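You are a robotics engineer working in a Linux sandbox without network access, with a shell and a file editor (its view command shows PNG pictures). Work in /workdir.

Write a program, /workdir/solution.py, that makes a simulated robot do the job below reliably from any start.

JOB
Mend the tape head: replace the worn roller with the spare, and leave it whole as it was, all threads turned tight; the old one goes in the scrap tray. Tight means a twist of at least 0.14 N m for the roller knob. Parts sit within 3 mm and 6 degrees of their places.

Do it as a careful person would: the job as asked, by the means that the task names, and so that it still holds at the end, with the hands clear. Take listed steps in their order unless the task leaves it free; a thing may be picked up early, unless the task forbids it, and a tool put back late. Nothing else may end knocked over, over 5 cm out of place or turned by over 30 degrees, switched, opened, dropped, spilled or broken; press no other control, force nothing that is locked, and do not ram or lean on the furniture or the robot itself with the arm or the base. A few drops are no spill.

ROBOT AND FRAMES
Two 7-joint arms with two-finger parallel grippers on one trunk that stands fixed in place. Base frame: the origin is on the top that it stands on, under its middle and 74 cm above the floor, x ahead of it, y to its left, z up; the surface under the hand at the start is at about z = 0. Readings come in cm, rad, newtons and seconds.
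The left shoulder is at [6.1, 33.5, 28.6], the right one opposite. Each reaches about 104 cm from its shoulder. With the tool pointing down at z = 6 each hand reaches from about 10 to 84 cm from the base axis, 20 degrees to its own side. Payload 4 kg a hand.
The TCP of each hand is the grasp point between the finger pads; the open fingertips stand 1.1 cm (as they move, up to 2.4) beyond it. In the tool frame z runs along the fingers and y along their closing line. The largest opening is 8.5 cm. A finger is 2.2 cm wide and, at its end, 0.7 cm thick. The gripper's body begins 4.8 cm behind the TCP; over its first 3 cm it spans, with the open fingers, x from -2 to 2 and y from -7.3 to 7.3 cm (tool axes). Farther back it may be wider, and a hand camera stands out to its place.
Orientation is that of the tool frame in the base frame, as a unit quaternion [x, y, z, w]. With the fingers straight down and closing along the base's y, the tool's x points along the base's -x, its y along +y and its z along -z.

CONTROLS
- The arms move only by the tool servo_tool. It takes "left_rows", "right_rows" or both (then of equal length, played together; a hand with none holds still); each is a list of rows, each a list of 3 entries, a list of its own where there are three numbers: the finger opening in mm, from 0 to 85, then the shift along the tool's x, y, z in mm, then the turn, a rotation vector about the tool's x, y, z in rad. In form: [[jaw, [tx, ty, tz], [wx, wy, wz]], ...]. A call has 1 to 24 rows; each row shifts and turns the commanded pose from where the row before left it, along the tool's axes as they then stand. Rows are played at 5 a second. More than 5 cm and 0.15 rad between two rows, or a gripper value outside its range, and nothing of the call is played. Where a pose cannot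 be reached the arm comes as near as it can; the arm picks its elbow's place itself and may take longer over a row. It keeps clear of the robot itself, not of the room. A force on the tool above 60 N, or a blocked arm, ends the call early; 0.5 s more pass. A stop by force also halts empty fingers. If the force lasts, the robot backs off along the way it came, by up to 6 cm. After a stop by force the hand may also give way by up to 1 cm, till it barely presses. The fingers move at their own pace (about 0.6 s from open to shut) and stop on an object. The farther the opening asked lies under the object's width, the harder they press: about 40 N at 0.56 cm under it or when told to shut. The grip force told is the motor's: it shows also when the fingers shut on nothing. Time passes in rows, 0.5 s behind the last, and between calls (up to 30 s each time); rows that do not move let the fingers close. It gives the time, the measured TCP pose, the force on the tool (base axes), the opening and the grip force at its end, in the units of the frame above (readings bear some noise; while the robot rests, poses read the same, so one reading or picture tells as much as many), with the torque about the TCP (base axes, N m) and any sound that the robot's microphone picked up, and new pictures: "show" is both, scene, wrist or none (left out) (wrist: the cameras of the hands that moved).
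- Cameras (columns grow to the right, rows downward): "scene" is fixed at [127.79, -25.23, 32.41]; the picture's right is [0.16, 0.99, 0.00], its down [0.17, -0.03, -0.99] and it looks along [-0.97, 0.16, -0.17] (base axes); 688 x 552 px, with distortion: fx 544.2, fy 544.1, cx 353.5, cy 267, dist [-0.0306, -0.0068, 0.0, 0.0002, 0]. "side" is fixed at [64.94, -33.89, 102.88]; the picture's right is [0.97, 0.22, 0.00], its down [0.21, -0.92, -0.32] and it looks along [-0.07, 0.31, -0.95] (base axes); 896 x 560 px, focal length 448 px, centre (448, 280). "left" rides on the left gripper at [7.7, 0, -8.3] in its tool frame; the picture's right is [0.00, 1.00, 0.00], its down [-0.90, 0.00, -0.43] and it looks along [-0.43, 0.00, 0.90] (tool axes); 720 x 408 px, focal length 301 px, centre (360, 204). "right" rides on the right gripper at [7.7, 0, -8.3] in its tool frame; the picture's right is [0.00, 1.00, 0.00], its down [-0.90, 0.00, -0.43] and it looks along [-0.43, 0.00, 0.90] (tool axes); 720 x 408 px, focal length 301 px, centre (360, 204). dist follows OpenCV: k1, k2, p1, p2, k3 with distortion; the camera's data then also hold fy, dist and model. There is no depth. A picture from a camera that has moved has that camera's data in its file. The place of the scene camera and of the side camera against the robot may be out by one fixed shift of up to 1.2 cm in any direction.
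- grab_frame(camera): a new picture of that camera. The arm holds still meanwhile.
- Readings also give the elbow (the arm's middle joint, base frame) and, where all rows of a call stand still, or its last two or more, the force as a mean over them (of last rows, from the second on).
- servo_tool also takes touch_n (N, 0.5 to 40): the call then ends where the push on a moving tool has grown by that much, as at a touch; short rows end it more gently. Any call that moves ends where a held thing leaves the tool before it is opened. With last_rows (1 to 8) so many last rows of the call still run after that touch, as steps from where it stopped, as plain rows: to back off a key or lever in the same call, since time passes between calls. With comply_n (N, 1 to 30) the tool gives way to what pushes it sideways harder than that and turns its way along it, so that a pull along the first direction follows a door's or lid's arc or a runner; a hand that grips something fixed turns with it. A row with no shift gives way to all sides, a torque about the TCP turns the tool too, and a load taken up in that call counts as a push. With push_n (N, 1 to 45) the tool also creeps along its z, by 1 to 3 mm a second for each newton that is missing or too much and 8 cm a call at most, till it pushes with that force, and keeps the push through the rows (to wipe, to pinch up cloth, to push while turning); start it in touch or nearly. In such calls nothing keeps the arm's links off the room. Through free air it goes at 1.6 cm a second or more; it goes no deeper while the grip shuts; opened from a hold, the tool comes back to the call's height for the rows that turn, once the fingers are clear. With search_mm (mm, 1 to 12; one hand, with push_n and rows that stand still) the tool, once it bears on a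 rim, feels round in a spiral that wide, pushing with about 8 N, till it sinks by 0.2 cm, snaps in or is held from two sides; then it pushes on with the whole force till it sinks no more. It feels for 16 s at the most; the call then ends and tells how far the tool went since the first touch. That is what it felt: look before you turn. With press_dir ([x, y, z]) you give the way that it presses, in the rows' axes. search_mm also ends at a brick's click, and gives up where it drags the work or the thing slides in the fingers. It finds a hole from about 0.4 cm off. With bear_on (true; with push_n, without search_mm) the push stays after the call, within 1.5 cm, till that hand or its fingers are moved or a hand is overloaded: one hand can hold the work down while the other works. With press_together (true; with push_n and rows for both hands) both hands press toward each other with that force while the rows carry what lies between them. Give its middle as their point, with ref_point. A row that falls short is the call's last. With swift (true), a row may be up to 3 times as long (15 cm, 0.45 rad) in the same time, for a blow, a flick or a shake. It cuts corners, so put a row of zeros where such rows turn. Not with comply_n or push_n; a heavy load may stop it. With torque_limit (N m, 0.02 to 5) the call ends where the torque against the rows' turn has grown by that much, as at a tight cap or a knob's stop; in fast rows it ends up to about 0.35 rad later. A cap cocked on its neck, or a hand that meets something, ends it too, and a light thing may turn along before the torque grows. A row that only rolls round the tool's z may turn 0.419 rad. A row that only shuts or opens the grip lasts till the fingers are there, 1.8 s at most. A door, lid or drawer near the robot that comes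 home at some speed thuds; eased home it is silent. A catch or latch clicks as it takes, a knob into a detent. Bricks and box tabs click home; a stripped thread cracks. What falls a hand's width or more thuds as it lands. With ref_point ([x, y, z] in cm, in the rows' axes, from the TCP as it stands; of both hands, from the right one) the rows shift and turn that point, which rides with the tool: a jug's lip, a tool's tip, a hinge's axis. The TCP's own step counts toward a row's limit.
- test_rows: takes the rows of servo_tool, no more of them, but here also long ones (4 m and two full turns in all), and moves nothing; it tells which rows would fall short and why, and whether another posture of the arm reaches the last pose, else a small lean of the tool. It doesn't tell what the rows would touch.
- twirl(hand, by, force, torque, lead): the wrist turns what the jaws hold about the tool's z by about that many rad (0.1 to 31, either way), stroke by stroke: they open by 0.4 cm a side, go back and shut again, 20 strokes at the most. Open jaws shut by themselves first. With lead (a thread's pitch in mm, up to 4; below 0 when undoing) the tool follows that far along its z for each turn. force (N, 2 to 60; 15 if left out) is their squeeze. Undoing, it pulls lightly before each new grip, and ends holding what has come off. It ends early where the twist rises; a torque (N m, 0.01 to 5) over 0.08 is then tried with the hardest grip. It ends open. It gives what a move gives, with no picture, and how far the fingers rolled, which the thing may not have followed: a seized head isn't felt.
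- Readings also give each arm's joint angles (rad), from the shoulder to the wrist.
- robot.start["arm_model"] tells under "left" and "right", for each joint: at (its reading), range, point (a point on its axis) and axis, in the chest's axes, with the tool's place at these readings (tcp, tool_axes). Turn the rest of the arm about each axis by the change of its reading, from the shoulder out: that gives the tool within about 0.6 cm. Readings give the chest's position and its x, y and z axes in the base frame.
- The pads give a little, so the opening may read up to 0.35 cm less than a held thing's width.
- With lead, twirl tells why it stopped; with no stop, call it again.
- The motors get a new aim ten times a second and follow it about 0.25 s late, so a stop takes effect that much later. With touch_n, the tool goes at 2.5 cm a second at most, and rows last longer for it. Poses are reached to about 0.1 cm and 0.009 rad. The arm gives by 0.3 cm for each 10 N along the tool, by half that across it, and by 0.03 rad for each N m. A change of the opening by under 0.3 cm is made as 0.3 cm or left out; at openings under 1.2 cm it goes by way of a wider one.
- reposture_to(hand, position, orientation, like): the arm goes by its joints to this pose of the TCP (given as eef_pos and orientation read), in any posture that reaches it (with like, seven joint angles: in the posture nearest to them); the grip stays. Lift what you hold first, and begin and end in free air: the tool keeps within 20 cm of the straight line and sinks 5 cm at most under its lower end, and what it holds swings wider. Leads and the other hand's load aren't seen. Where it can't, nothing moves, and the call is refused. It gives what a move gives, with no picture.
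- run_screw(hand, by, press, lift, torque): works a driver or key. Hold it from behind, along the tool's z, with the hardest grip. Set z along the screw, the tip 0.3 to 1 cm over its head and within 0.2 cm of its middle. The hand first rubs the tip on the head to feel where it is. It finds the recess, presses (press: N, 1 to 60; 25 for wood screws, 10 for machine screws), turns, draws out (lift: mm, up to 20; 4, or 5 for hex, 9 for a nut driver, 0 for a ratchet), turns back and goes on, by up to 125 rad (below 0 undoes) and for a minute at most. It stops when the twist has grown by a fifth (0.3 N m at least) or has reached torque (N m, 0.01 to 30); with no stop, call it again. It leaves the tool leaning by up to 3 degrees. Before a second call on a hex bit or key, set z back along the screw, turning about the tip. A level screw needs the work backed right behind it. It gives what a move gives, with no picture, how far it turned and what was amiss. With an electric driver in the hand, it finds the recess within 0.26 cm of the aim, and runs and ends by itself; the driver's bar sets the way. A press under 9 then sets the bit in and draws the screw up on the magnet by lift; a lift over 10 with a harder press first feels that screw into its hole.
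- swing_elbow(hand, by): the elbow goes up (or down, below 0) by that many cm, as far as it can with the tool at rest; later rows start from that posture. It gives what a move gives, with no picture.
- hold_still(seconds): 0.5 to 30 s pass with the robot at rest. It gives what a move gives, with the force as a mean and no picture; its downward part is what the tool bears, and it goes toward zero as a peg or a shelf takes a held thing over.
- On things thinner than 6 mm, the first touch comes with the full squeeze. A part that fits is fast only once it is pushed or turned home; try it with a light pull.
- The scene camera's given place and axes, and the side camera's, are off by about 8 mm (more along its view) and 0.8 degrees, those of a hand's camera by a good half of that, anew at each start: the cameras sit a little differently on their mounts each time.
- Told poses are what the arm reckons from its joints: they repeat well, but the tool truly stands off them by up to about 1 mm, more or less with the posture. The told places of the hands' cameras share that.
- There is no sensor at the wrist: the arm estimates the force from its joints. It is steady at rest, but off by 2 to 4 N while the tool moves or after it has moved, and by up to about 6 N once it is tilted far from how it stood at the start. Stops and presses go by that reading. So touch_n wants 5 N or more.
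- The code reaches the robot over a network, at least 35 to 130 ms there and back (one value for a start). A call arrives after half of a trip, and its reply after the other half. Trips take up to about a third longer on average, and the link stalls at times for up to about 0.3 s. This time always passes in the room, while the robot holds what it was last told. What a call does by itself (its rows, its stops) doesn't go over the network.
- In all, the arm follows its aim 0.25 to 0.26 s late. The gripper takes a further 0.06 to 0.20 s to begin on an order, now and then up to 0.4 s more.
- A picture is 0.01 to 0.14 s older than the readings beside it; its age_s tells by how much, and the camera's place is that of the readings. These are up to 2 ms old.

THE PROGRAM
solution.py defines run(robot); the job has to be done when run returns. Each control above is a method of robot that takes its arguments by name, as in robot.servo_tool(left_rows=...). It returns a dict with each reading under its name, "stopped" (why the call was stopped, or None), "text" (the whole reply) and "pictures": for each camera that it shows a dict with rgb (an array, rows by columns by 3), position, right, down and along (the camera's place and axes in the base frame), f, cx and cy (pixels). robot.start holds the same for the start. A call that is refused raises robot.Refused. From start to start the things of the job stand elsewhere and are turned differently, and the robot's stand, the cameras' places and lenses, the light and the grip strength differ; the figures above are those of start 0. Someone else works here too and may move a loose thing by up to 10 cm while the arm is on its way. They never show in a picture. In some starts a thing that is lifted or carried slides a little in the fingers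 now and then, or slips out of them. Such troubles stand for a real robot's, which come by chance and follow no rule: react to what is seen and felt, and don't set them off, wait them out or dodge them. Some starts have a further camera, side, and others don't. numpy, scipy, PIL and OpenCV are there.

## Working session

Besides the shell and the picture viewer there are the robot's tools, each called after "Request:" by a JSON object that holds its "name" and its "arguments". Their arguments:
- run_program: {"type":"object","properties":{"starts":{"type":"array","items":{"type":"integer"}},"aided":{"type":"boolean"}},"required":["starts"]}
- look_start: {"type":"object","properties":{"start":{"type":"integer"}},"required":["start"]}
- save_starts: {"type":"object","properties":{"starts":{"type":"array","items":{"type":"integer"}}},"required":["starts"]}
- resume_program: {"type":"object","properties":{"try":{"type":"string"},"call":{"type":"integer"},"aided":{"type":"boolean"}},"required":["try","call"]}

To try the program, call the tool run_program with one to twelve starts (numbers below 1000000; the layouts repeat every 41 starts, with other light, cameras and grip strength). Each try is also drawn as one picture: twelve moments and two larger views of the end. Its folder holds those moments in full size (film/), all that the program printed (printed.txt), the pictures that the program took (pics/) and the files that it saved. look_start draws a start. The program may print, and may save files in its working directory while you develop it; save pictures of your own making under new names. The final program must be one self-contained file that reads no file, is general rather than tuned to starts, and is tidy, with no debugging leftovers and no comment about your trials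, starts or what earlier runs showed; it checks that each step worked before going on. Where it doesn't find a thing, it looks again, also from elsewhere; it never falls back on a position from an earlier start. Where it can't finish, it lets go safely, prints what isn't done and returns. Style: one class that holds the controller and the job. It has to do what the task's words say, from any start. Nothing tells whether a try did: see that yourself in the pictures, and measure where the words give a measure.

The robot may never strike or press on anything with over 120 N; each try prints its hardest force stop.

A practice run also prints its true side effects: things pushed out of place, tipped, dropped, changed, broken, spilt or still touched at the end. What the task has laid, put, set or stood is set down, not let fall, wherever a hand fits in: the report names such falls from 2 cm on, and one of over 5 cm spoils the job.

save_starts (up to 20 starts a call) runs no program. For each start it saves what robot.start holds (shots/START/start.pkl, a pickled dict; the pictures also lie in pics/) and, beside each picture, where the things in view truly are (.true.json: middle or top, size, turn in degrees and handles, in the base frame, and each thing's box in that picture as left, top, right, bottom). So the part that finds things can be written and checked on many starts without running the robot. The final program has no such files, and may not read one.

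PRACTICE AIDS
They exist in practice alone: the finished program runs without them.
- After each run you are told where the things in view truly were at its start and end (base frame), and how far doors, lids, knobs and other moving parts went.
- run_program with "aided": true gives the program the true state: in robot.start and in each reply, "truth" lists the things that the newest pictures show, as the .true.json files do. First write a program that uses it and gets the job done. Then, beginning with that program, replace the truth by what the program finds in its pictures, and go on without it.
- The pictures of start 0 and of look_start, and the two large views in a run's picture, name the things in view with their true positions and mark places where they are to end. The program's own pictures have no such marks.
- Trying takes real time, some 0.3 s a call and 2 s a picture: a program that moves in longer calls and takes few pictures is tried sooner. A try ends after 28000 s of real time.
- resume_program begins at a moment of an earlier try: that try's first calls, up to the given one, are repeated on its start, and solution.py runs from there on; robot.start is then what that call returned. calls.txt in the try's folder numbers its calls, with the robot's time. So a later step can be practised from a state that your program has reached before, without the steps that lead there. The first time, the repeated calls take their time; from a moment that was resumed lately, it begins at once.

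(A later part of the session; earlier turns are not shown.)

Request:
{"name": "run_program", "arguments": {"starts": [2050,2051,2052,2053,2054,2055,2056,2057,2058,2059,2060,2061]}}

```text
start 2050: the program ran to its end; ended at 674 s after 261 calls; force stops 0; side effects: none; picture: runs/038_start2050/film.png
truly, at the start (base frame, cm): spare middle [59.8, -21.2, 2.5], turned 30.0 degrees; wiping roller middle [58.5, -9.0, 4.3], turned 0.0 degrees; roller knob middle [41.5, -9.0, 7.8], turned 0.0 degrees; roller knob middle [58.5, -9.0, 7.8], turned 0.0 degrees; worn roller middle [41.5, -9.0, 4.3], turned 0.0 degrees; scrap tray top [19.8, 1.0, 0.4], turned 29.0 degrees; tape head leaflet middle [53.6, 25.3, 13.3], turned 11.0 degrees; scrap tray middle [19.8, 1.0, 1.5], turned 29.0 degrees
truly, at the end (base frame, cm): spare middle [41.6, -9.0, 4.3], turned 51.0 degrees; wiping roller middle [58.5, -9.0, 4.3], turned 0.0 degrees; roller knob middle [41.5, -9.0, 7.8], turned -59.0 degrees; roller knob middle [58.5, -9.0, 7.8], turned 0.0 degrees; worn roller middle [20.1, 1.1, 2.9], turned 39.0 degrees; scrap tray top [19.8, 1.0, 0.4], turned 29.0 degrees
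The knob held a twist of at least 0.33 N m.
The tape head is mended.

start 2051: the program ran to its end; ended at 674 s after 247 calls; force stops 0; side effects: none; picture: runs/038_start2051/film.png
truly, at the start (base frame, cm): spare middle [65.7, -19.8, 2.5], turned -148.0 degrees; wiping roller middle [63.5, -9.0, 4.3], turned 0.0 degrees; roller knob middle [46.5, -9.0, 7.8], turned 0.0 degrees; roller knob middle [63.5, -9.0, 7.8], turned 0.0 degrees; worn roller middle [46.5, -9.0, 4.3], turned 0.0 degrees; scrap tray top [25.5, 0.7, 0.4], turned 29.0 degrees; tape head leaflet middle [60.4, 19.3, 13.3], turned -3.0 degrees; scrap tray middle [25.5, 0.7, 1.5], turned 29.0 degrees
truly, at the end (base frame, cm): spare middle [46.5, -9.0, 4.3], turned -130.0 degrees; wiping roller middle [63.5, -9.0, 4.3], turned 0.0 degrees; roller knob middle [46.5, -9.0, 7.8], turned -49.0 degrees; roller knob middle [63.5, -9.0, 7.8], turned 0.0 degrees; worn roller middle [25.0, -0.1, 2.9], turned 36.0 degrees; scrap tray top [25.5, 0.7, 0.4], turned 29.0 degrees
The knob held a twist of at least 0.28 N m.
The tape head is mended.

start 2052: the program ran to its end; ended at 642 s after 233 calls; force stops 0; side effects: none; picture: runs/038_start2052/film.png
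truly, at the start (base frame, cm): spare middle [73.3, -12.4, 2.5], turned -69.0 degrees; wiping roller middle [63.5, -14.0, 4.3], turned 0.0 degrees; roller knob middle [46.5, -14.0, 7.8], turned 0.0 degrees; roller knob middle [63.5, -14.0, 7.8], turned 0.0 degrees; worn roller middle [46.5, -14.0, 4.3], turned 0.0 degrees; scrap tray top [22.2, -14.7, 0.4], turned -21.0 degrees; tape head leaflet middle [63.8, 21.8, 13.3], turned 6.0 degrees; scrap tray middle [22.2, -14.7, 1.5], turned -21.0 degrees
truly, at the end (base frame, cm): spare middle [46.5, -14.1, 4.3], turned -61.0 degrees; wiping roller middle [63.5, -14.0, 4.3], turned 0.0 degrees; roller knob middle [46.5, -14.0, 7.8], turned -59.0 degrees; roller knob middle [63.5, -14.0, 7.8], turned 0.0 degrees; worn roller middle [21.8, -15.2, 2.9], turned 23.0 degrees; scrap tray top [22.2, -14.7, 0.4], turned -21.0 degrees
The knob held a twist of at least 0.37 N m.
The tape head is mended.

start 2053: the program ran to its end; ended at 667 s after 219 calls; force stops 0; side effects: none; picture: runs/038_start2053/film.png
truly, at the start (base frame, cm): spare middle [64.3, -16.1, 2.5], turned 7.0 degrees; wiping roller middle [73.5, -14.0, 4.3], turned 0.0 degrees; roller knob middle [56.5, -14.0, 7.8], turned 0.0 degrees; roller knob middle [73.5, -14.0, 7.8], turned 0.0 degrees; worn roller middle [56.5, -14.0, 4.3], turned 0.0 degrees; scrap tray top [39.8, -4.2, 0.4], turned -17.0 degrees; scrap tray middle [39.8, -4.2, 1.5], turned -17.0 degrees; tape head leaflet middle [69.2, 22.7, 13.3], turned 4.0 degrees
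truly, at the end (base frame, cm): spare middle [56.6, -14.0, 4.3], turned 40.0 degrees; wiping roller middle [73.5, -14.0, 4.3], turned 0.0 degrees; roller knob middle [56.5, -14.0, 7.8], turned -56.0 degrees; roller knob middle [73.5, -14.0, 7.8], turned 0.0 degrees; worn roller middle [39.2, -3.8, 2.9], turned 21.0 degrees; scrap tray top [39.8, -4.2, 0.4], turned -17.0 degrees
The knob held a twist of at least 0.33 N m.
The tape head is mended.

start 2054: the program ran to its end; ended at 644 s after 223 calls; force stops 0; side effects: none; picture: runs/038_start2054/film.png
truly, at the start (base frame, cm): spare middle [56.6, -23.1, 2.5], turned 19.0 degrees; wiping roller middle [63.5, -14.0, 4.3], turned 0.0 degrees; roller knob middle [46.5, -14.0, 7.8], turned 0.0 degrees; roller knob middle [63.5, -14.0, 7.8], turned 0.0 degrees; worn roller middle [46.5, -14.0, 4.3], turned 0.0 degrees; scrap tray top [27.6, -7.6, 0.4], turned 9.0 degrees; tape head leaflet middle [56.3, 14.9, 13.3], turned -11.0 degrees; scrap tray middle [27.6, -7.6, 1.5], turned 9.0 degrees
truly, at the end (base frame, cm): spare middle [46.5, -14.1, 4.3], turned 33.0 degrees; wiping roller middle [63.5, -14.0, 4.3], turned 0.0 degrees; roller knob middle [46.5, -14.0, 7.8], turned -55.0 degrees; roller knob middle [63.5, -14.0, 7.8], turned 0.0 degrees; worn roller middle [26.9, -8.2, 2.9], turned 25.0 degrees; scrap tray top [27.6, -7.6, 0.4], turned 9.0 degrees
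The knob held a twist of at least 0.29 N m.
The tape head is mended.

start 2055: the program ran to its end; ended at 667 s after 251 calls; force stops 0; side effects: none; picture: runs/038_start2055/film.png
truly, at the start (base frame, cm): spare middle [88.7, -10.3, 2.5], turned 98.0 degrees; wiping roller middle [63.5, -14.0, 4.3], turned 0.0 degrees; roller knob middle [46.5, -14.0, 7.8], turned 0.0 degrees; roller knob middle [63.5, -14.0, 7.8], turned 0.0 degrees; worn roller middle [46.5, -14.0, 4.3], turned 0.0 degrees; scrap tray top [28.2, -7.4, 0.4], turned -22.0 degrees; tape head leaflet middle [54.6, 18.5, 13.3], turned 15.0 degrees; scrap tray middle [28.2, -7.4, 1.5], turned -22.0 degrees
truly, at the end (base frame, cm): spare middle [46.6, -14.0, 4.3], turned 107.0 degrees; wiping roller middle [63.5, -14.0, 4.3], turned 0.0 degrees; roller knob middle [46.5, -14.0, 7.8], turned -55.0 degrees; roller knob middle [63.5, -14.0, 7.8], turned 0.0 degrees; worn roller middle [28.0, -8.0, 2.9], turned 28.0 degrees; scrap tray top [28.2, -7.4, 0.4], turned -22.0 degrees
The knob held a twist of at least 0.36 N m.
The tape head is mended.

start 2056: the program ran to its end; ended at 656 s after 225 calls; force stops 0; side effects: none; picture: runs/038_start2056/film.png
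truly, at the start (base frame, cm): spare middle [70.2, -2.1, 2.5], turned -71.0 degrees; wiping roller middle [63.5, -14.0, 4.3], turned 0.0 degrees; roller knob middle [46.5, -14.0, 7.8], turned 0.0 degrees; roller knob middle [63.5, -14.0, 7.8], turned 0.0 degrees; worn roller middle [46.5, -14.0, 4.3], turned 0.0 degrees; scrap tray top [33.3, -16.2, 0.4], turned -1.0 degrees; tape head leaflet middle [59.2, 20.4, 13.3], turned 5.0 degrees; scrap tray middle [33.3, -16.2, 1.5], turned -1.0 degrees
truly, at the end (base frame, cm): spare middle [46.6, -14.0, 4.3], turned -72.0 degrees; wiping roller middle [63.5, -14.0, 4.3], turned 0.0 degrees; roller knob middle [46.5, -14.0, 7.8], turned -63.0 degrees; roller knob middle [63.5, -14.0, 7.8], turned 0.0 degrees; worn roller middle [33.0, -15.9, 2.9], turned 13.0 degrees; scrap tray top [33.3, -16.2, 0.4], turned -1.0 degrees
The knob held a twist of at least 0.29 N m.
The tape head is mended.

start 2057: the program ran to its end; ended at 643 s after 219 calls; force stops 0; side effects: none; picture: runs/038_start2057/film.png
truly, at the start (base frame, cm): spare middle [23.3, 12.8, 2.5], turned 123.0 degrees; wiping roller middle [41.5, 9.0, 4.3], turned 180.0 degrees; roller knob middle [58.5, 9.0, 7.8], turned 180.0 degrees; roller knob middle [41.5, 9.0, 7.8], turned 180.0 degrees; worn roller middle [58.5, 9.0, 4.3], turned 180.0 degrees; scrap tray top [75.5, 11.7, 0.4], turned -161.0 degrees; tape head leaflet middle [62.7, -20.9, 13.3], turned -167.0 degrees
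truly, at the end (base frame, cm): spare middle [58.5, 9.0, 4.3], turned 148.0 degrees; wiping roller middle [41.5, 9.0, 4.3], turned 180.0 degrees; roller knob middle [58.5, 9.0, 7.8], turned 108.0 degrees; roller knob middle [41.5, 9.0, 7.8], turned 180.0 degrees; worn roller middle [75.0, 11.9, 2.9], turned 179.0 degrees; scrap tray top [75.5, 11.7, 0.4], turned -161.0 degrees
The knob held a twist of at least 0.31 N m.
The tape head is mended.

start 2058: the program ran to its end; ended at 648 s after 217 calls; force stops 0; side effects: none; picture: runs/038_start2058/film.png
truly, at the start (base frame, cm): spare middle [76.0, -6.5, 2.5], turned -90.0 degrees; wiping roller middle [68.5, -9.0, 4.3], turned 0.0 degrees; roller knob middle [51.5, -9.0, 7.8], turned 0.0 degrees; roller knob middle [68.5, -9.0, 7.8], turned 0.0 degrees; worn roller middle [51.5, -9.0, 4.3], turned 0.0 degrees; scrap tray top [26.4, -1.6, 0.4], turned -8.0 degrees; tape head leaflet middle [57.1, 21.2, 13.3], turned -14.0 degrees; scrap tray middle [26.4, -1.6, 1.5], turned -8.0 degrees
truly, at the end (base frame, cm): spare middle [51.5, -9.0, 4.3], turned -76.0 degrees; wiping roller middle [68.5, -9.0, 4.3], turned 0.0 degrees; roller knob middle [51.5, -9.0, 7.8], turned -51.0 degrees; roller knob middle [68.5, -9.0, 7.8], turned 0.0 degrees; worn roller middle [26.0, -1.9, 2.9], turned 29.0 degrees; scrap tray top [26.4, -1.6, 0.4], turned -8.0 degrees
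The knob held a twist of at least 0.29 N m.
The tape head is mended.

start 2059: the program ran to its end; ended at 687 s after 246 calls; force stops 0; side effects: none; picture: runs/038_start2059/film.png
truly, at the start (base frame, cm): spare middle [23.9, 1.2, 2.5], turned -19.0 degrees; wiping roller middle [41.5, 9.0, 4.3], turned -180.0 degrees; roller knob middle [58.5, 9.0, 7.8], turned 180.0 degrees; roller knob middle [41.5, 9.0, 7.8], turned 180.0 degrees; worn roller middle [58.5, 9.0, 4.3], turned 180.0 degrees; scrap tray top [72.9, 3.2, 0.4], turned -148.0 degrees; tape head leaflet middle [63.0, -22.9, 13.3], turned -178.0 degrees; scrap tray middle [72.9, 3.2, 1.5], turned -148.0 degrees
truly, at the end (base frame, cm): spare middle [58.6, 9.0, 4.3], turned 17.0 degrees; wiping roller middle [41.5, 9.0, 4.3], turned -180.0 degrees; roller knob middle [58.5, 9.0, 7.8], turned 106.0 degrees; roller knob middle [41.5, 9.0, 7.8], turned 180.0 degrees; worn roller middle [72.1, 2.9, 2.9], turned -180.0 degrees; scrap tray top [72.9, 3.2, 0.4], turned -148.0 degrees
The knob held a twist of at least 0.29 N m.
The tape head is mended.

start 2060: the program ran to its end; ended at 681 s after 233 calls; force stops 0; side effects: none; picture: runs/038_start2060/film.png
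truly, at the start (base frame, cm): spare middle [79.8, -13.6, 2.5], turned -95.0 degrees; wiping roller middle [68.5, -14.0, 4.3], turned 0.0 degrees; roller knob middle [51.5, -14.0, 7.8], turned 0.0 degrees; roller knob middle [68.5, -14.0, 7.8], turned 0.0 degrees; worn roller middle [51.5, -14.0, 4.3], turned 0.0 degrees; scrap tray top [29.8, -15.9, 0.4], turned 31.0 degrees; tape head leaflet middle [64.0, 14.4, 13.3], turned -4.0 degrees; scrap tray middle [29.8, -15.9, 1.5], turned 31.0 degrees
truly, at the end (base frame, cm): spare middle [51.4, -14.0, 4.3], turned -87.0 degrees; wiping roller middle [68.5, -14.0, 4.3], turned 0.0 degrees; roller knob middle [51.5, -14.0, 7.8], turned -55.0 degrees; roller knob middle [68.5, -14.0, 7.8], turned 0.0 degrees; worn roller middle [29.0, -15.9, 2.9], turned 52.0 degrees; scrap tray top [29.8, -15.9, 0.4], turned 31.0 degrees
The knob held a twist of at least 0.38 N m.
The tape head is mended.

start 2061: the program ran to its end; ended at 670 s after 242 calls; force stops 0; side effects: none; picture: runs/038_start2061/film.png
truly, at the start (base frame, cm): spare middle [22.9, 10.3, 2.5], turned 12.0 degrees; wiping roller middle [41.5, 9.0, 4.3], turned -180.0 degrees; roller knob middle [58.5, 9.0, 7.8], turned 180.0 degrees; roller knob middle [41.5, 9.0, 7.8], turned 180.0 degrees; worn roller middle [58.5, 9.0, 4.3], turned 180.0 degrees; scrap tray top [78.7, -0.1, 0.4], turned 177.0 degrees; tape head leaflet middle [61.6, -22.1, 13.3], turned -177.0 degrees
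truly, at the end (base frame, cm): spare middle [58.5, 9.0, 4.3], turned 41.0 degrees; wiping roller middle [41.5, 9.0, 4.3], turned -180.0 degrees; roller knob middle [58.5, 9.0, 7.8], turned 137.0 degrees; roller knob middle [41.5, 9.0, 7.8], turned 180.0 degrees; worn roller middle [78.1, 0.0, 2.9], turned 155.0 degrees; scrap tray top [78.7, -0.1, 0.4], turned 177.0 degrees
The knob held a twist of at least 0.35 N m.
The tape head is mended.
```

Request:
{"name": "run_program", "arguments": {"starts": [2062,2063,2064,2065,2066,2067,2068,2069,2070,2071,2072,2073]}}

```text
start 2062: the program ran to its end; ended at 711 s after 244 calls; force stops 0; side effects: none; picture: runs/039_start2062/film.png
truly, at the start (base frame, cm): spare middle [96.6, -4.4, 2.5], turned -31.0 degrees; wiping roller middle [68.5, -9.0, 4.3], turned 0.0 degrees; roller knob middle [51.5, -9.0, 7.8], turned 0.0 degrees; roller knob middle [68.5, -9.0, 7.8], turned 0.0 degrees; worn roller middle [51.5, -9.0, 4.3], turned 0.0 degrees; scrap tray top [36.6, -3.1, 0.4], turned -36.0 degrees; tape head leaflet middle [58.9, 24.6, 13.3], turned -15.0 degrees; scrap tray middle [36.6, -3.1, 1.5], turned -36.0 degrees
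truly, at the end (base frame, cm): spare middle [51.5, -9.0, 4.3], turned -19.0 degrees; wiping roller middle [68.5, -9.0, 4.3], turned 0.0 degrees; roller knob middle [51.5, -9.0, 7.8], turned 162.0 degrees; roller knob middle [68.5, -9.0, 7.8], turned 0.0 degrees; worn roller middle [36.0, -3.1, 2.9], turned 17.0 degrees; scrap tray top [36.6, -3.1, 0.4], turned -36.0 degrees
The knob held a twist of at least 0.29 N m.
The tape head is mended.

start 2063: the program ran to its end; ended at 701 s after 250 calls; force stops 0; side effects: none; picture: runs/039_start2063/film.png
truly, at the start (base frame, cm): spare middle [45.3, 8.9, 2.5], turned 15.0 degrees; wiping roller middle [51.5, 9.0, 4.3], turned 180.0 degrees; roller knob middle [68.5, 9.0, 7.8], turned 180.0 degrees; roller knob middle [51.5, 9.0, 7.8], turned 180.0 degrees; worn roller middle [68.5, 9.0, 4.3], turned 180.0 degrees; scrap tray top [88.5, -1.8, 0.4], turned 172.0 degrees; tape head leaflet middle [67.7, -27.2, 13.3], turned 167.0 degrees
truly, at the end (base frame, cm): spare middle [68.5, 9.0, 4.3], turned 24.0 degrees; wiping roller middle [51.5, 9.0, 4.3], turned 180.0 degrees; roller knob middle [68.5, 9.0, 7.8], turned -70.0 degrees; roller knob middle [51.5, 9.0, 7.8], turned 180.0 degrees; worn roller middle [89.1, -2.0, 2.9], turned 139.0 degrees; scrap tray top [88.5, -1.8, 0.4], turned 171.0 degrees
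The knob held a twist of at least 0.29 N m.
The tape head is mended.

start 2064: the program ran to its end; ended at 670 s after 230 calls; force stops 0; side effects: none; picture: runs/039_start2064/film.png
truly, at the start (base frame, cm): spare middle [68.6, 6.1, 2.5], turned -130.0 degrees; wiping roller middle [68.5, -9.0, 4.3], turned 0.0 degrees; roller knob middle [51.5, -9.0, 7.8], turned 0.0 degrees; roller knob middle [68.5, -9.0, 7.8], turned 0.0 degrees; worn roller middle [51.5, -9.0, 4.3], turned 0.0 degrees; scrap tray top [26.5, -6.1, 0.4], turned 24.0 degrees; tape head leaflet middle [59.4, 25.5, 13.3], turned -12.0 degrees; scrap tray middle [26.5, -6.1, 1.5], turned 24.0 degrees
truly, at the end (base frame, cm): spare middle [51.6, -9.0, 4.3], turned -101.0 degrees; wiping roller middle [68.5, -9.0, 4.3], turned 0.0 degrees; roller knob middle [51.5, -9.0, 7.8], turned -51.0 degrees; roller knob middle [68.5, -9.0, 7.8], turned 0.0 degrees; worn roller middle [26.0, -6.8, 2.9], turned 35.0 degrees; scrap tray top [26.5, -6.1, 0.4], turned 24.0 degrees
The knob held a twist of at least 0.32 N m.
The tape head is mended.

start 2065: the program ran to its end; ended at 688 s after 264 calls; force stops 0; side effects: none; picture: runs/039_start2065/film.png
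truly, at the start (base frame, cm): spare middle [71.8, -21.2, 2.5], turned 63.0 degrees; wiping roller middle [68.5, -14.0, 4.3], turned 0.0 degrees; roller knob middle [51.5, -14.0, 7.8], turned 0.0 degrees; roller knob middle [68.5, -14.0, 7.8], turned 0.0 degrees; worn roller middle [51.5, -14.0, 4.3], turned 0.0 degrees; scrap tray top [27.4, -5.6, 0.4], turned 1.0 degrees; tape head leaflet middle [61.9, 15.6, 13.3], turned 2.0 degrees; scrap tray middle [27.4, -5.6, 1.5], turned 1.0 degrees
truly, at the end (base frame, cm): spare middle [51.6, -14.0, 4.3], turned 92.0 degrees; wiping roller middle [68.5, -14.0, 4.3], turned 0.0 degrees; roller knob middle [51.5, -14.0, 7.8], turned -39.0 degrees; roller knob middle [68.5, -14.0, 7.8], turned 0.0 degrees; worn roller middle [27.1, -6.1, 2.9], turned 30.0 degrees; scrap tray top [27.4, -5.6, 0.4], turned 1.0 degrees
The knob held a twist of at least 0.33 N m.
The tape head is mended.

start 2066: the program ran to its end; ended at 704 s after 258 calls; force stops 0; side effects: none; picture: runs/039_start2066/film.png
truly, at the start (base frame, cm): spare middle [85.0, -1.7, 2.5], turned 40.0 degrees; wiping roller middle [68.5, -9.0, 4.3], turned 0.0 degrees; roller knob middle [51.5, -9.0, 7.8], turned 0.0 degrees; roller knob middle [68.5, -9.0, 7.8], turned 0.0 degrees; worn roller middle [51.5, -9.0, 4.3], turned 0.0 degrees; scrap tray top [37.4, -7.8, 0.4], turned -17.0 degrees; tape head leaflet middle [51.2, 18.8, 13.3], turned 12.0 degrees; scrap tray middle [37.4, -7.8, 1.5], turned -17.0 degrees
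truly, at the end (base frame, cm): spare middle [51.5, -9.0, 4.3], turned 43.0 degrees; wiping roller middle [68.5, -9.0, 4.3], turned 0.0 degrees; roller knob middle [51.5, -9.0, 7.8], turned -63.0 degrees; roller knob middle [68.5, -9.0, 7.8], turned 0.0 degrees; worn roller middle [37.0, -8.0, 2.9], turned 11.0 degrees; scrap tray top [37.5, -7.8, 0.4], turned -17.0 degrees
The knob held a twist of at least 0.30 N m.
The tape head is mended.

start 2067: the program ran to its end; ended at 662 s after 216 calls; force stops 0; side effects: none; picture: runs/039_start2067/film.png
truly, at the start (base frame, cm): spare middle [65.1, -15.7, 2.5], turned 166.0 degrees; wiping roller middle [73.5, -9.0, 4.3], turned 0.0 degrees; roller knob middle [56.5, -9.0, 7.8], turned 0.0 degrees; roller knob middle [73.5, -9.0, 7.8], turned 0.0 degrees; worn roller middle [56.5, -9.0, 4.3], turned 0.0 degrees; scrap tray top [39.4, -7.5, 0.4], turned 33.0 degrees; scrap tray middle [39.4, -7.5, 1.5], turned 33.0 degrees; tape head leaflet middle [73.7, 26.9, 13.3], turned 6.0 degrees
truly, at the end (base frame, cm): spare middle [56.5, -9.0, 4.3], turned 176.0 degrees; wiping roller middle [73.5, -9.0, 4.3], turned 0.0 degrees; roller knob middle [56.5, -9.0, 7.8], turned -113.0 degrees; roller knob middle [73.5, -9.0, 7.8], turned 0.0 degrees; worn roller middle [39.0, -8.0, 2.9], turned 46.0 degrees; scrap tray top [39.4, -7.5, 0.4], turned 33.0 degrees
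The knob held a twist of at least 0.42 N m.
The tape head is mended.

start 2068: the program ran to its end; ended at 703 s after 252 calls; force stops 0; side effects: none; picture: runs/039_start2068/film.png
truly, at the start (base frame, cm): spare middle [84.7, -8.0, 2.5], turned -19.0 degrees; wiping roller middle [68.5, -9.0, 4.3], turned 0.0 degrees; roller knob middle [51.5, -9.0, 7.8], turned 0.0 degrees; roller knob middle [68.5, -9.0, 7.8], turned 0.0 degrees; worn roller middle [51.5, -9.0, 4.3], turned 0.0 degrees; scrap tray top [32.5, 8.0, 0.4], turned -11.0 degrees; tape head leaflet middle [71.1, 18.0, 13.3], turned -8.0 degrees; scrap tray middle [32.5, 8.0, 1.5], turned -11.0 degrees
truly, at the end (base frame, cm): spare middle [51.6, -9.0, 4.3], turned -8.0 degrees; wiping roller middle [68.5, -9.0, 4.3], turned 0.0 degrees; roller knob middle [51.5, -9.0, 7.8], turned -52.0 degrees; roller knob middle [68.5, -9.0, 7.8], turned 0.0 degrees; worn roller middle [32.0, 8.0, 2.9], turned 30.0 degrees; scrap tray top [32.5, 8.0, 0.4], turned -11.0 degrees
The knob held a twist of at least 0.31 N m.
The tape head is mended.

start 2069: the program ran to its end; ended at 698 s after 246 calls; force stops 0; side effects: none; picture: runs/039_start2069/film.png
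truly, at the start (base frame, cm): spare middle [7.7, -11.0, 2.5], turned -47.0 degrees; wiping roller middle [21.0, -8.5, 4.3], turned -90.0 degrees; roller knob middle [21.0, 8.5, 7.8], turned -90.0 degrees; roller knob middle [21.0, -8.5, 7.8], turned -90.0 degrees; worn roller middle [21.0, 8.5, 4.3], turned -90.0 degrees; scrap tray top [22.7, 26.4, 0.4], turned -92.0 degrees; tape head leaflet middle [50.6, -6.0, 13.3], turned -105.0 degrees; scrap tray middle [22.7, 26.4, 1.5], turned -92.0 degrees
truly, at the end (base frame, cm): spare middle [21.0, 8.5, 4.3], turned -50.0 degrees; wiping roller middle [21.0, -8.5, 4.3], turned -90.0 degrees; roller knob middle [21.0, 8.5, 7.8], turned -134.0 degrees; roller knob middle [21.0, -8.5, 7.8], turned -90.0 degrees; worn roller middle [22.0, 26.1, 2.9], turned -109.0 degrees; scrap tray top [22.7, 26.4, 0.4], turned -92.0 degrees; tape head leaflet middle [50.6, -6.0, 13.3], turned -105.0 degrees
The knob held a twist of at least 0.31 N m.
The tape head is mended.

start 2070: the program ran to its end; ended at 662 s after 219 calls; force stops 0; side effects: none; picture: runs/039_start2070/film.png
truly, at the start (base frame, cm): spare middle [53.2, -0.1, 2.5], turned 133.0 degrees; wiping roller middle [54.8, 13.8, 4.3], turned 45.0 degrees; roller knob middle [42.8, 1.8, 7.8], turned 45.0 degrees; roller knob middle [54.8, 13.8, 7.8], turned 45.0 degrees; worn roller middle [42.8, 1.8, 4.3], turned 45.0 degrees; scrap tray top [38.1, -10.8, 0.4], turned 58.0 degrees; tape head leaflet middle [34.5, 32.2, 13.3], turned 45.0 degrees; scrap tray middle [38.1, -10.8, 1.5], turned 58.0 degrees
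truly, at the end (base frame, cm): spare middle [42.8, 1.8, 4.3], turned 136.0 degrees; wiping roller middle [54.8, 13.8, 4.3], turned 45.0 degrees; roller knob middle [42.8, 1.8, 7.8], turned -2.0 degrees; roller knob middle [54.8, 13.8, 7.8], turned 45.0 degrees; worn roller middle [37.9, -11.1, 2.9], turned 24.0 degrees; scrap tray top [38.1, -10.8, 0.4], turned 58.0 degrees
The knob held a twist of at least 0.37 N m.
The tape head is mended.

start 2071: the program ran to its end; ended at 669 s after 227 calls; force stops 0; side effects: none; picture: runs/039_start2071/film.png
truly, at the start (base frame, cm): spare middle [66.7, -25.7, 2.5], turned 52.0 degrees; wiping roller middle [68.5, -9.0, 4.3], turned 0.0 degrees; roller knob middle [51.5, -9.0, 7.8], turned 0.0 degrees; roller knob middle [68.5, -9.0, 7.8], turned 0.0 degrees; worn roller middle [51.5, -9.0, 4.3], turned 0.0 degrees; scrap tray top [27.3, 5.1, 0.4], turned -3.0 degrees; scrap tray middle [27.3, 5.1, 1.5], turned -3.0 degrees; tape head leaflet middle [67.0, 26.8, 13.3], turned -13.0 degrees
truly, at the end (base frame, cm): spare middle [51.5, -9.0, 4.3], turned 73.0 degrees; wiping roller middle [68.5, -9.0, 4.3], turned 0.0 degrees; roller knob middle [51.5, -9.0, 7.8], turned -52.0 degrees; roller knob middle [68.5, -9.0, 7.8], turned 0.0 degrees; worn roller middle [27.1, 5.2, 2.9], turned 34.0 degrees; scrap tray top [27.3, 5.1, 0.4], turned -3.0 degrees
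The knob held a twist of at least 0.33 N m.
The tape head is mended.

start 2072: the program ran to its end; ended at 663 s after 215 calls; force stops 0; side effects: none; picture: runs/039_start2072/film.png
truly, at the start (base frame, cm): spare middle [63.6, -14.3, 2.5], turned -116.0 degrees; wiping roller middle [73.5, -9.0, 4.3], turned 0.0 degrees; roller knob middle [56.5, -9.0, 7.8], turned 0.0 degrees; roller knob middle [73.5, -9.0, 7.8], turned 0.0 degrees; worn roller middle [56.5, -9.0, 4.3], turned 0.0 degrees; scrap tray top [34.6, -11.6, 0.4], turned 39.0 degrees; tape head leaflet middle [56.7, 23.9, 13.3], turned -17.0 degrees; scrap tray middle [34.6, -11.6, 1.5], turned 39.0 degrees
truly, at the end (base frame, cm): spare middle [56.5, -8.9, 4.3], turned -107.0 degrees; wiping roller middle [73.5, -9.0, 4.3], turned 0.0 degrees; roller knob middle [56.5, -9.0, 7.8], turned -55.0 degrees; roller knob middle [73.5, -9.0, 7.8], turned 0.0 degrees; worn roller middle [34.3, -12.1, 2.9], turned -24.0 degrees; scrap tray top [34.6, -11.6, 0.4], turned 39.0 degrees
The knob held a twist of at least 0.39 N m.
The tape head is mended.

start 2073: the program ran to its end; ended at 702 s after 275 calls; force stops 0; side effects: none; picture: runs/039_start2073/film.png
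truly, at the start (base frame, cm): spare middle [84.8, -9.5, 2.5], turned 48.0 degrees; wiping roller middle [63.5, -9.0, 4.3], turned 0.0 degrees; roller knob middle [46.5, -9.0, 7.8], turned 0.0 degrees; roller knob middle [63.5, -9.0, 7.8], turned 0.0 degrees; worn roller middle [46.5, -9.0, 4.3], turned 0.0 degrees; scrap tray top [22.1, 6.4, 0.4], turned 31.0 degrees; tape head leaflet middle [62.5, 24.6, 13.3], turned -2.0 degrees; scrap tray middle [22.1, 6.4, 1.5], turned 31.0 degrees
truly, at the end (base frame, cm): spare middle [46.6, -9.0, 4.3], turned 58.0 degrees; wiping roller middle [63.5, -9.0, 4.3], turned 0.0 degrees; roller knob middle [46.5, -9.0, 7.8], turned -50.0 degrees; roller knob middle [63.5, -9.0, 7.8], turned 0.0 degrees; worn roller middle [22.1, 5.8, 2.9], turned 42.0 degrees; scrap tray top [22.1, 6.4, 0.4], turned 31.0 degrees
The knob held a twist of at least 0.30 N m.
The tape head is mended.
```

Request:
{"name": "run_program", "arguments": {"starts": [2074,2075,2076,2077,2078,2079,2080,2081,2082,2083,2084,2085]}}

```text
start 2074: the program ran to its end; ended at 713 s after 265 calls; force stops 0; side effects: none; picture: runs/040_start2074/film.png
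truly, at the start (base frame, cm): spare middle [45.4, 10.0, 2.5], turned -85.0 degrees; wiping roller middle [51.5, 9.0, 4.3], turned 180.0 degrees; roller knob middle [68.5, 9.0, 7.8], turned 180.0 degrees; roller knob middle [51.5, 9.0, 7.8], turned 180.0 degrees; worn roller middle [68.5, 9.0, 4.3], turned 180.0 degrees; scrap tray top [89.9, 3.2, 0.4], turned 149.0 degrees
truly, at the end (base frame, cm): spare middle [68.6, 8.9, 4.3], turned -75.0 degrees; wiping roller middle [51.5, 9.0, 4.3], turned 180.0 degrees; roller knob middle [68.5, 9.0, 7.8], turned 175.0 degrees; roller knob middle [51.5, 9.0, 7.8], turned 180.0 degrees; worn roller middle [90.0, 3.1, 2.9], turned -151.0 degrees; scrap tray top [89.9, 3.2, 0.4], turned 149.0 degrees
The knob held a twist of at least 0.30 N m.
The tape head is mended.

start 2075: the program ran to its end; ended at 716 s after 250 calls; force stops 0; side effects: none; picture: runs/040_start2075/film.png
truly, at the start (base frame, cm): spare middle [56.5, 18.5, 2.5], turned 127.0 degrees; wiping roller middle [41.5, 9.0, 4.3], turned 180.0 degrees; roller knob middle [58.5, 9.0, 7.8], turned 180.0 degrees; roller knob middle [41.5, 9.0, 7.8], turned 180.0 degrees; worn roller middle [58.5, 9.0, 4.3], turned 180.0 degrees; scrap tray top [73.9, 12.4, 0.4], turned 168.0 degrees; tape head leaflet middle [58.0, -23.3, 13.3], turned 172.0 degrees; scrap tray middle [73.9, 12.4, 1.5], turned 168.0 degrees
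truly, at the end (base frame, cm): spare middle [58.6, 8.9, 4.3], turned 115.0 degrees; wiping roller middle [41.5, 9.0, 4.3], turned 180.0 degrees; roller knob middle [58.5, 9.0, 7.8], turned 106.0 degrees; roller knob middle [41.5, 9.0, 7.8], turned 180.0 degrees; worn roller middle [74.0, 12.1, 2.9], turned 147.0 degrees; scrap tray top [73.9, 12.4, 0.4], turned 168.0 degrees
fit_knob: the knob has slid up in the fingers
The knob held a twist of at least 0.30 N m.
The tape head is mended.

start 2076: the program ran to its end; ended at 651 s after 243 calls; force stops 0; side effects: none; picture: runs/040_start2076/film.png
truly, at the start (base frame, cm): spare middle [74.4, -17.0, 2.5], turned -80.0 degrees; wiping roller middle [63.5, -14.0, 4.3], turned 0.0 degrees; roller knob middle [46.5, -14.0, 7.8], turned 0.0 degrees; roller knob middle [63.5, -14.0, 7.8], turned 0.0 degrees; worn roller middle [46.5, -14.0, 4.3], turned 0.0 degrees; scrap tray top [23.6, -17.5, 0.4], turned -27.0 degrees; scrap tray middle [23.6, -17.5, 1.5], turned -27.0 degrees; tape head leaflet middle [68.0, 17.8, 13.3], turned 7.0 degrees
truly, at the end (base frame, cm): spare middle [46.5, -14.0, 4.3], turned -69.0 degrees; wiping roller middle [63.5, -14.0, 4.3], turned 0.0 degrees; roller knob middle [46.5, -14.0, 7.8], turned -54.0 degrees; roller knob middle [63.5, -14.0, 7.8], turned 0.0 degrees; worn roller middle [23.0, -18.0, 2.9], turned 10.0 degrees; scrap tray top [23.6, -17.5, 0.4], turned -27.0 degrees
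The knob held a twist of at least 0.24 N m.
The tape head is mended.

start 2077: the program ran to its end; ended at 663 s after 226 calls; force stops 0; side effects: none; picture: runs/040_start2077/film.png
truly, at the start (base frame, cm): spare middle [62.4, -13.5, 2.5], turned 137.0 degrees; wiping roller middle [68.5, -9.0, 4.3], turned 0.0 degrees; roller knob middle [51.5, -9.0, 7.8], turned 0.0 degrees; roller knob middle [68.5, -9.0, 7.8], turned 0.0 degrees; worn roller middle [51.5, -9.0, 4.3], turned 0.0 degrees; scrap tray top [33.6, -10.8, 0.4], turned -14.0 degrees; tape head leaflet middle [64.2, 19.7, 13.3], turned -18.0 degrees; scrap tray middle [33.6, -10.8, 1.5], turned -14.0 degrees
truly, at the end (base frame, cm): spare middle [51.5, -9.0, 4.3], turned 145.0 degrees; wiping roller middle [68.5, -9.0, 4.3], turned 0.0 degrees; roller knob middle [51.5, -9.0, 7.8], turned -57.0 degrees; roller knob middle [68.5, -9.0, 7.8], turned 0.0 degrees; worn roller middle [33.1, -11.1, 2.9], turned 12.0 degrees; scrap tray top [33.6, -10.8, 0.4], turned -14.0 degrees
The knob held a twist of at least 0.29 N m.
The tape head is mended.

start 2078: the program ran to its end; ended at 693 s after 254 calls; force stops 0; side effects: none; picture: runs/040_start2078/film.png
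truly, at the start (base frame, cm): spare middle [80.8, -5.4, 2.5], turned 99.0 degrees; wiping roller middle [68.5, -9.0, 4.3], turned 0.0 degrees; roller knob middle [51.5, -9.0, 7.8], turned 0.0 degrees; roller knob middle [68.5, -9.0, 7.8], turned 0.0 degrees; worn roller middle [51.5, -9.0, 4.3], turned 0.0 degrees; scrap tray top [38.2, -7.7, 0.4], turned 22.0 degrees; tape head leaflet middle [60.9, 24.5, 13.3], turned 16.0 degrees; scrap tray middle [38.2, -7.7, 1.5], turned 22.0 degrees
truly, at the end (base frame, cm): spare middle [51.6, -9.0, 4.3], turned 102.0 degrees; wiping roller middle [68.5, -9.0, 4.3], turned 0.0 degrees; roller knob middle [51.5, -9.0, 7.8], turned -51.0 degrees; roller knob middle [68.5, -9.0, 7.8], turned 0.0 degrees; worn roller middle [38.0, -8.2, 2.9], turned 36.0 degrees; scrap tray top [38.3, -7.7, 0.4], turned 22.0 degrees
The knob held a twist of at least 0.30 N m.
The tape head is mended.

start 2079: the program ran to its end; ended at 702 s after 254 calls; force stops 0; side effects: none; picture: runs/040_start2079/film.png
truly, at the start (base frame, cm): spare middle [74.1, -14.8, 2.5], turned -4.0 degrees; wiping roller middle [68.5, -9.0, 4.3], turned 0.0 degrees; roller knob middle [51.5, -9.0, 7.8], turned 0.0 degrees; roller knob middle [68.5, -9.0, 7.8], turned 0.0 degrees; worn roller middle [51.5, -9.0, 4.3], turned 0.0 degrees; scrap tray top [26.1, 0.1, 0.4], turned 22.0 degrees; scrap tray middle [26.1, 0.1, 1.5], turned 22.0 degrees
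truly, at the end (base frame, cm): spare middle [51.5, -9.0, 4.3], turned 19.0 degrees; wiping roller middle [68.5, -9.0, 4.3], turned 0.0 degrees; roller knob middle [51.5, -9.0, 7.8], turned -63.0 degrees; roller knob middle [68.5, -9.0, 7.8], turned 0.0 degrees; worn roller middle [26.0, 0.0, 2.9], turned 37.0 degrees; scrap tray top [26.1, 0.1, 0.4], turned 22.0 degrees
The knob held a twist of at least 0.31 N m.
The tape head is mended.

start 2080: the program ran to its end; ended at 686 s after 235 calls; force stops 0; side effects: none; picture: runs/040_start2080/film.png
truly, at the start (base frame, cm): spare middle [73.9, 6.0, 2.5], turned 30.0 degrees; wiping roller middle [68.5, -9.0, 4.3], turned 0.0 degrees; roller knob middle [51.5, -9.0, 7.8], turned 0.0 degrees; roller knob middle [68.5, -9.0, 7.8], turned 0.0 degrees; worn roller middle [51.5, -9.0, 4.3], turned 0.0 degrees; scrap tray top [27.4, 2.3, 0.4], turned 35.0 degrees; tape head leaflet middle [63.9, 28.4, 13.3], turned -9.0 degrees; scrap tray middle [27.4, 2.3, 1.5], turned 35.0 degrees
truly, at the end (base frame, cm): spare middle [51.5, -9.0, 4.3], turned 28.0 degrees; wiping roller middle [68.5, -9.0, 4.3], turned 0.0 degrees; roller knob middle [51.5, -9.0, 7.8], turned -52.0 degrees; roller knob middle [68.5, -9.0, 7.8], turned 0.0 degrees; worn roller middle [27.0, 2.2, 2.9], turned 48.0 degrees; scrap tray top [27.4, 2.3, 0.4], turned 35.0 degrees
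The knob held a twist of at least 0.32 N m.
The tape head is mended.

start 2081: the program ran to its end; ended at 734 s after 293 calls; force stops 0; side effects: none; picture: runs/040_start2081/film.png
truly, at the start (base frame, cm): spare middle [78.7, -8.3, 2.5], turned 115.0 degrees; wiping roller middle [68.5, -9.0, 4.3], turned 0.0 degrees; roller knob middle [51.5, -9.0, 7.8], turned 0.0 degrees; roller knob middle [68.5, -9.0, 7.8], turned 0.0 degrees; worn roller middle [51.5, -9.0, 4.3], turned 0.0 degrees; scrap tray top [31.5, -3.1, 0.4], turned 3.0 degrees; tape head leaflet middle [53.8, 19.8, 13.3], turned 9.0 degrees; scrap tray middle [31.5, -3.1, 1.5], turned 3.0 degrees
truly, at the end (base frame, cm): spare middle [51.6, -9.0, 4.3], turned 125.0 degrees; wiping roller middle [68.5, -9.0, 4.3], turned 0.0 degrees; roller knob middle [51.5, -9.0, 7.8], turned -71.0 degrees; roller knob middle [68.5, -9.0, 7.8], turned 0.0 degrees; worn roller middle [30.9, -4.3, 2.9], turned 22.0 degrees; scrap tray top [31.5, -3.1, 0.4], turned 3.0 degrees
The knob held a twist of at least 0.31 N m.
The tape head is mended.

start 2082: the program ran to its end; ended at 633 s after 224 calls; force stops 0; side effects: none; picture: runs/040_start2082/film.png
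truly, at the start (base frame, cm): spare middle [76.2, -5.8, 2.5], turned 72.0 degrees; wiping roller middle [63.5, -9.0, 4.3], turned 0.0 degrees; roller knob middle [46.5, -9.0, 7.8], turned 0.0 degrees; roller knob middle [63.5, -9.0, 7.8], turned 0.0 degrees; worn roller middle [46.5, -9.0, 4.3], turned 0.0 degrees; scrap tray top [33.5, -11.2, 0.4], turned 33.0 degrees; tape head leaflet middle [64.8, 20.8, 13.3], turned -15.0 degrees; scrap tray middle [33.5, -11.2, 1.5], turned 33.0 degrees
truly, at the end (base frame, cm): spare middle [46.5, -8.9, 4.3], turned 81.0 degrees; wiping roller middle [63.5, -9.0, 4.3], turned 0.0 degrees; roller knob middle [46.5, -9.0, 7.8], turned -49.0 degrees; roller knob middle [63.5, -9.0, 7.8], turned 0.0 degrees; worn roller middle [33.1, -11.9, 2.9], turned 41.0 degrees; scrap tray top [33.5, -11.2, 0.4], turned 33.0 degrees
The knob held a twist of at least 0.34 N m.
The tape head is mended.

start 2083: the program ran to its end; ended at 762 s after 319 calls; force stops 0; side effects: none; picture: runs/040_start2083/film.png
truly, at the start (base frame, cm): spare middle [9.1, -22.3, 2.5], turned -91.0 degrees; wiping roller middle [21.0, -8.5, 4.3], turned -90.0 degrees; roller knob middle [21.0, 8.5, 7.8], turned -90.0 degrees; roller knob middle [21.0, -8.5, 7.8], turned -90.0 degrees; worn roller middle [21.0, 8.5, 4.3], turned -90.0 degrees; scrap tray top [27.5, 31.5, 0.4], turned -104.0 degrees; tape head leaflet middle [56.2, 11.1, 13.3], turned -106.0 degrees; scrap tray middle [27.5, 31.5, 1.5], turned -104.0 degrees
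truly, at the end (base frame, cm): spare middle [21.0, 8.5, 4.3], turned -86.0 degrees; wiping roller middle [21.0, -8.5, 4.3], turned -90.0 degrees; roller knob middle [21.0, 8.5, 7.8], turned -130.0 degrees; roller knob middle [21.0, -8.5, 7.8], turned -90.0 degrees; worn roller middle [26.9, 30.9, 2.9], turned -128.0 degrees; scrap tray top [27.5, 31.5, 0.4], turned -104.0 degrees
fit_spare: stopped in row 10 (right hand): the held thing left the tool; the commanded pose is now the measured one
The knob held a twist of at least 0.36 N m.
The tape head is mended.

start 2084: the program ran to its end; ended at 714 s after 275 calls; force stops 0; side effects: none; picture: runs/040_start2084/film.png
truly, at the start (base frame, cm): spare middle [86.4, -3.5, 2.5], turned 115.0 degrees; wiping roller middle [68.5, -9.0, 4.3], turned 0.0 degrees; roller knob middle [51.5, -9.0, 7.8], turned 0.0 degrees; roller knob middle [68.5, -9.0, 7.8], turned 0.0 degrees; worn roller middle [51.5, -9.0, 4.3], turned 0.0 degrees; scrap tray top [36.6, -6.2, 0.4], turned 33.0 degrees; tape head leaflet middle [60.5, 28.6, 13.3], turned 8.0 degrees; scrap tray middle [36.6, -6.2, 1.5], turned 33.0 degrees
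truly, at the end (base frame, cm): spare middle [51.5, -8.9, 4.3], turned 123.0 degrees; wiping roller middle [68.5, -9.0, 4.3], turned 0.0 degrees; roller knob middle [51.5, -9.0, 7.8], turned -76.0 degrees; roller knob middle [68.5, -9.0, 7.8], turned 0.0 degrees; worn roller middle [36.0, -6.9, 2.9], turned 42.0 degrees; scrap tray top [36.6, -6.2, 0.4], turned 33.0 degrees
The knob held a twist of at least 0.45 N m.
The tape head is mended.

start 2085: the program ran to its end; ended at 650 s after 215 calls; force stops 0; side effects: none; picture: runs/040_start2085/film.png
truly, at the start (base frame, cm): spare middle [53.1, 15.8, 2.5], turned 28.0 degrees; wiping roller middle [41.5, 9.0, 4.3], turned 180.0 degrees; roller knob middle [58.5, 9.0, 7.8], turned 180.0 degrees; roller knob middle [41.5, 9.0, 7.8], turned 180.0 degrees; worn roller middle [58.5, 9.0, 4.3], turned 180.0 degrees; scrap tray top [81.2, 9.9, 0.4], turned 168.0 degrees; tape head leaflet middle [59.4, -24.3, 13.3], turned -162.0 degrees
truly, at the end (base frame, cm): spare middle [58.5, 8.9, 4.3], turned 21.0 degrees; wiping roller middle [41.5, 9.0, 4.3], turned 180.0 degrees; roller knob middle [58.5, 9.0, 7.8], turned 111.0 degrees; roller knob middle [41.5, 9.0, 7.8], turned 180.0 degrees; worn roller middle [81.0, 10.0, 2.9], turned 136.0 degrees; scrap tray top [81.2, 9.9, 0.4], turned 168.0 degrees
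The knob held a twist of at least 0.36 N m.
The tape head is mended.
```

Request:
{"name": "run_program", "arguments": {"starts": [2086,2087,2088,2089,2090]}}

```text
start 2086: the program ran to its end; ended at 725 s after 283 calls; force stops 0; side effects: none; picture: runs/041_start2086/film.png
truly, at the start (base frame, cm): spare middle [9.7, -15.8, 2.5], turned -144.0 degrees; wiping roller middle [21.0, -8.5, 4.3], turned -90.0 degrees; roller knob middle [21.0, 8.5, 7.8], turned -90.0 degrees; roller knob middle [21.0, -8.5, 7.8], turned -90.0 degrees; worn roller middle [21.0, 8.5, 4.3], turned -90.0 degrees; scrap tray top [20.5, 27.6, 0.4], turned -86.0 degrees; tape head leaflet middle [53.9, 13.0, 13.3], turned -106.0 degrees; scrap tray middle [20.5, 27.6, 1.5], turned -86.0 degrees
truly, at the end (base frame, cm): spare middle [21.0, 8.5, 4.3], turned -135.0 degrees; wiping roller middle [21.0, -8.5, 4.3], turned -90.0 degrees; roller knob middle [21.0, 8.5, 7.8], turned -135.0 degrees; roller knob middle [21.0, -8.5, 7.8], turned -90.0 degrees; worn roller middle [19.9, 27.1, 2.9], turned -112.0 degrees; scrap tray top [20.5, 27.6, 0.4], turned -86.0 degrees
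The knob held a twist of at least 0.31 N m.
The tape head is mended.

start 2087: the program ran to its end; ended at 680 s after 249 calls; force stops 0; side effects: none; picture: runs/041_start2087/film.png
truly, at the start (base frame, cm): spare middle [55.5, -21.0, 2.5], turned -7.0 degrees; wiping roller middle [68.5, -14.0, 4.3], turned 0.0 degrees; roller knob middle [51.5, -14.0, 7.8], turned 0.0 degrees; roller knob middle [68.5, -14.0, 7.8], turned 0.0 degrees; worn roller middle [51.5, -14.0, 4.3], turned 0.0 degrees; scrap tray top [36.3, -2.2, 0.4], turned 19.0 degrees; scrap tray middle [36.3, -2.2, 1.5], turned 19.0 degrees
truly, at the end (base frame, cm): spare middle [51.5, -14.0, 4.3], turned 25.0 degrees; wiping roller middle [68.5, -14.0, 4.3], turned 0.0 degrees; roller knob middle [51.5, -14.0, 7.8], turned -31.0 degrees; roller knob middle [68.5, -14.0, 7.8], turned 0.0 degrees; worn roller middle [36.2, -1.8, 2.9], turned 44.0 degrees; scrap tray top [36.3, -2.2, 0.4], turned 19.0 degrees
scrap_worn_roller: stopped in row 8 (right hand): the held thing left the tool; the commanded pose is now the measured one
The knob held a twist of at least 0.31 N m.
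The tape head is mended.

start 2088: the program ran to its end; ended at 695 s after 257 calls; force stops 0; side effects: none; picture: runs/041_start2088/film.png
truly, at the start (base frame, cm): spare middle [63.2, -15.7, 2.5], turned -98.0 degrees; wiping roller middle [68.5, -9.0, 4.3], turned 0.0 degrees; roller knob middle [51.5, -9.0, 7.8], turned 0.0 degrees; roller knob middle [68.5, -9.0, 7.8], turned 0.0 degrees; worn roller middle [51.5, -9.0, 4.3], turned 0.0 degrees; scrap tray top [37.6, -0.2, 0.4], turned 0.0 degrees; scrap tray middle [37.6, -0.2, 1.5], turned 0.0 degrees
truly, at the end (base frame, cm): spare middle [51.6, -9.0, 4.3], turned -84.0 degrees; wiping roller middle [68.5, -9.0, 4.3], turned 0.0 degrees; roller knob middle [51.5, -9.0, 7.8], turned -52.0 degrees; roller knob middle [68.5, -9.0, 7.8], turned 0.0 degrees; worn roller middle [37.1, -1.0, 2.9], turned 19.0 degrees; scrap tray top [37.6, -0.2, 0.4], turned 0.0 degrees
fit_knob: the knob has slid up in the fingers
The knob held a twist of at least 0.37 N m.
The tape head is mended.

start 2089: the program ran to its end; ended at 671 s after 233 calls; force stops 0; side effects: none; picture: runs/041_start2089/film.png
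truly, at the start (base frame, cm): spare middle [28.5, -17.8, 2.5], turned -128.0 degrees; wiping roller middle [21.0, -8.5, 4.3], turned -90.0 degrees; roller knob middle [21.0, 8.5, 7.8], turned -90.0 degrees; roller knob middle [21.0, -8.5, 7.8], turned -90.0 degrees; worn roller middle [21.0, 8.5, 4.3], turned -90.0 degrees; scrap tray top [24.8, 22.6, 0.4], turned -74.0 degrees; tape head leaflet middle [55.7, -5.1, 13.3], turned -71.0 degrees; scrap tray middle [24.8, 22.6, 1.5], turned -74.0 degrees
truly, at the end (base frame, cm): spare middle [20.9, 8.5, 4.3], turned -92.0 degrees; wiping roller middle [21.0, -8.5, 4.3], turned -90.0 degrees; roller knob middle [21.0, 8.5, 7.8], turned -130.0 degrees; roller knob middle [21.0, -8.5, 7.8], turned -90.0 degrees; worn roller middle [25.0, 21.9, 2.9], turned -98.0 degrees; scrap tray top [24.8, 22.6, 0.4], turned -74.0 degrees; tape head leaflet middle [55.7, -5.1, 13.3], turned -71.0 degrees
The knob held a twist of at least 0.33 N m.
The tape head is mended.

start 2090: the program ran to its end; ended at 666 s after 226 calls; force stops 0; side effects: none; picture: runs/041_start2090/film.png
truly, at the start (base frame, cm): spare middle [43.3, 20.1, 2.5], turned -160.0 degrees; wiping roller middle [41.5, 9.0, 4.3], turned 180.0 degrees; roller knob middle [58.5, 9.0, 7.8], turned 180.0 degrees; roller knob middle [41.5, 9.0, 7.8], turned 180.0 degrees; worn roller middle [58.5, 9.0, 4.3], turned 180.0 degrees; scrap tray top [75.9, 16.3, 0.4], turned -158.0 degrees; tape head leaflet middle [58.9, -19.7, 13.3], turned -174.0 degrees
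truly, at the end (base frame, cm): spare middle [58.5, 9.0, 4.3], turned -165.0 degrees; wiping roller middle [41.5, 9.0, 4.3], turned 180.0 degrees; roller knob middle [58.5, 9.0, 7.8], turned 104.0 degrees; roller knob middle [41.5, 9.0, 7.8], turned 180.0 degrees; worn roller middle [75.0, 16.1, 2.9], turned -175.0 degrees; scrap tray top [75.9, 16.3, 0.4], turned -158.0 degrees
The knob held a twist of at least 0.33 N m.
The tape head is mended.
```

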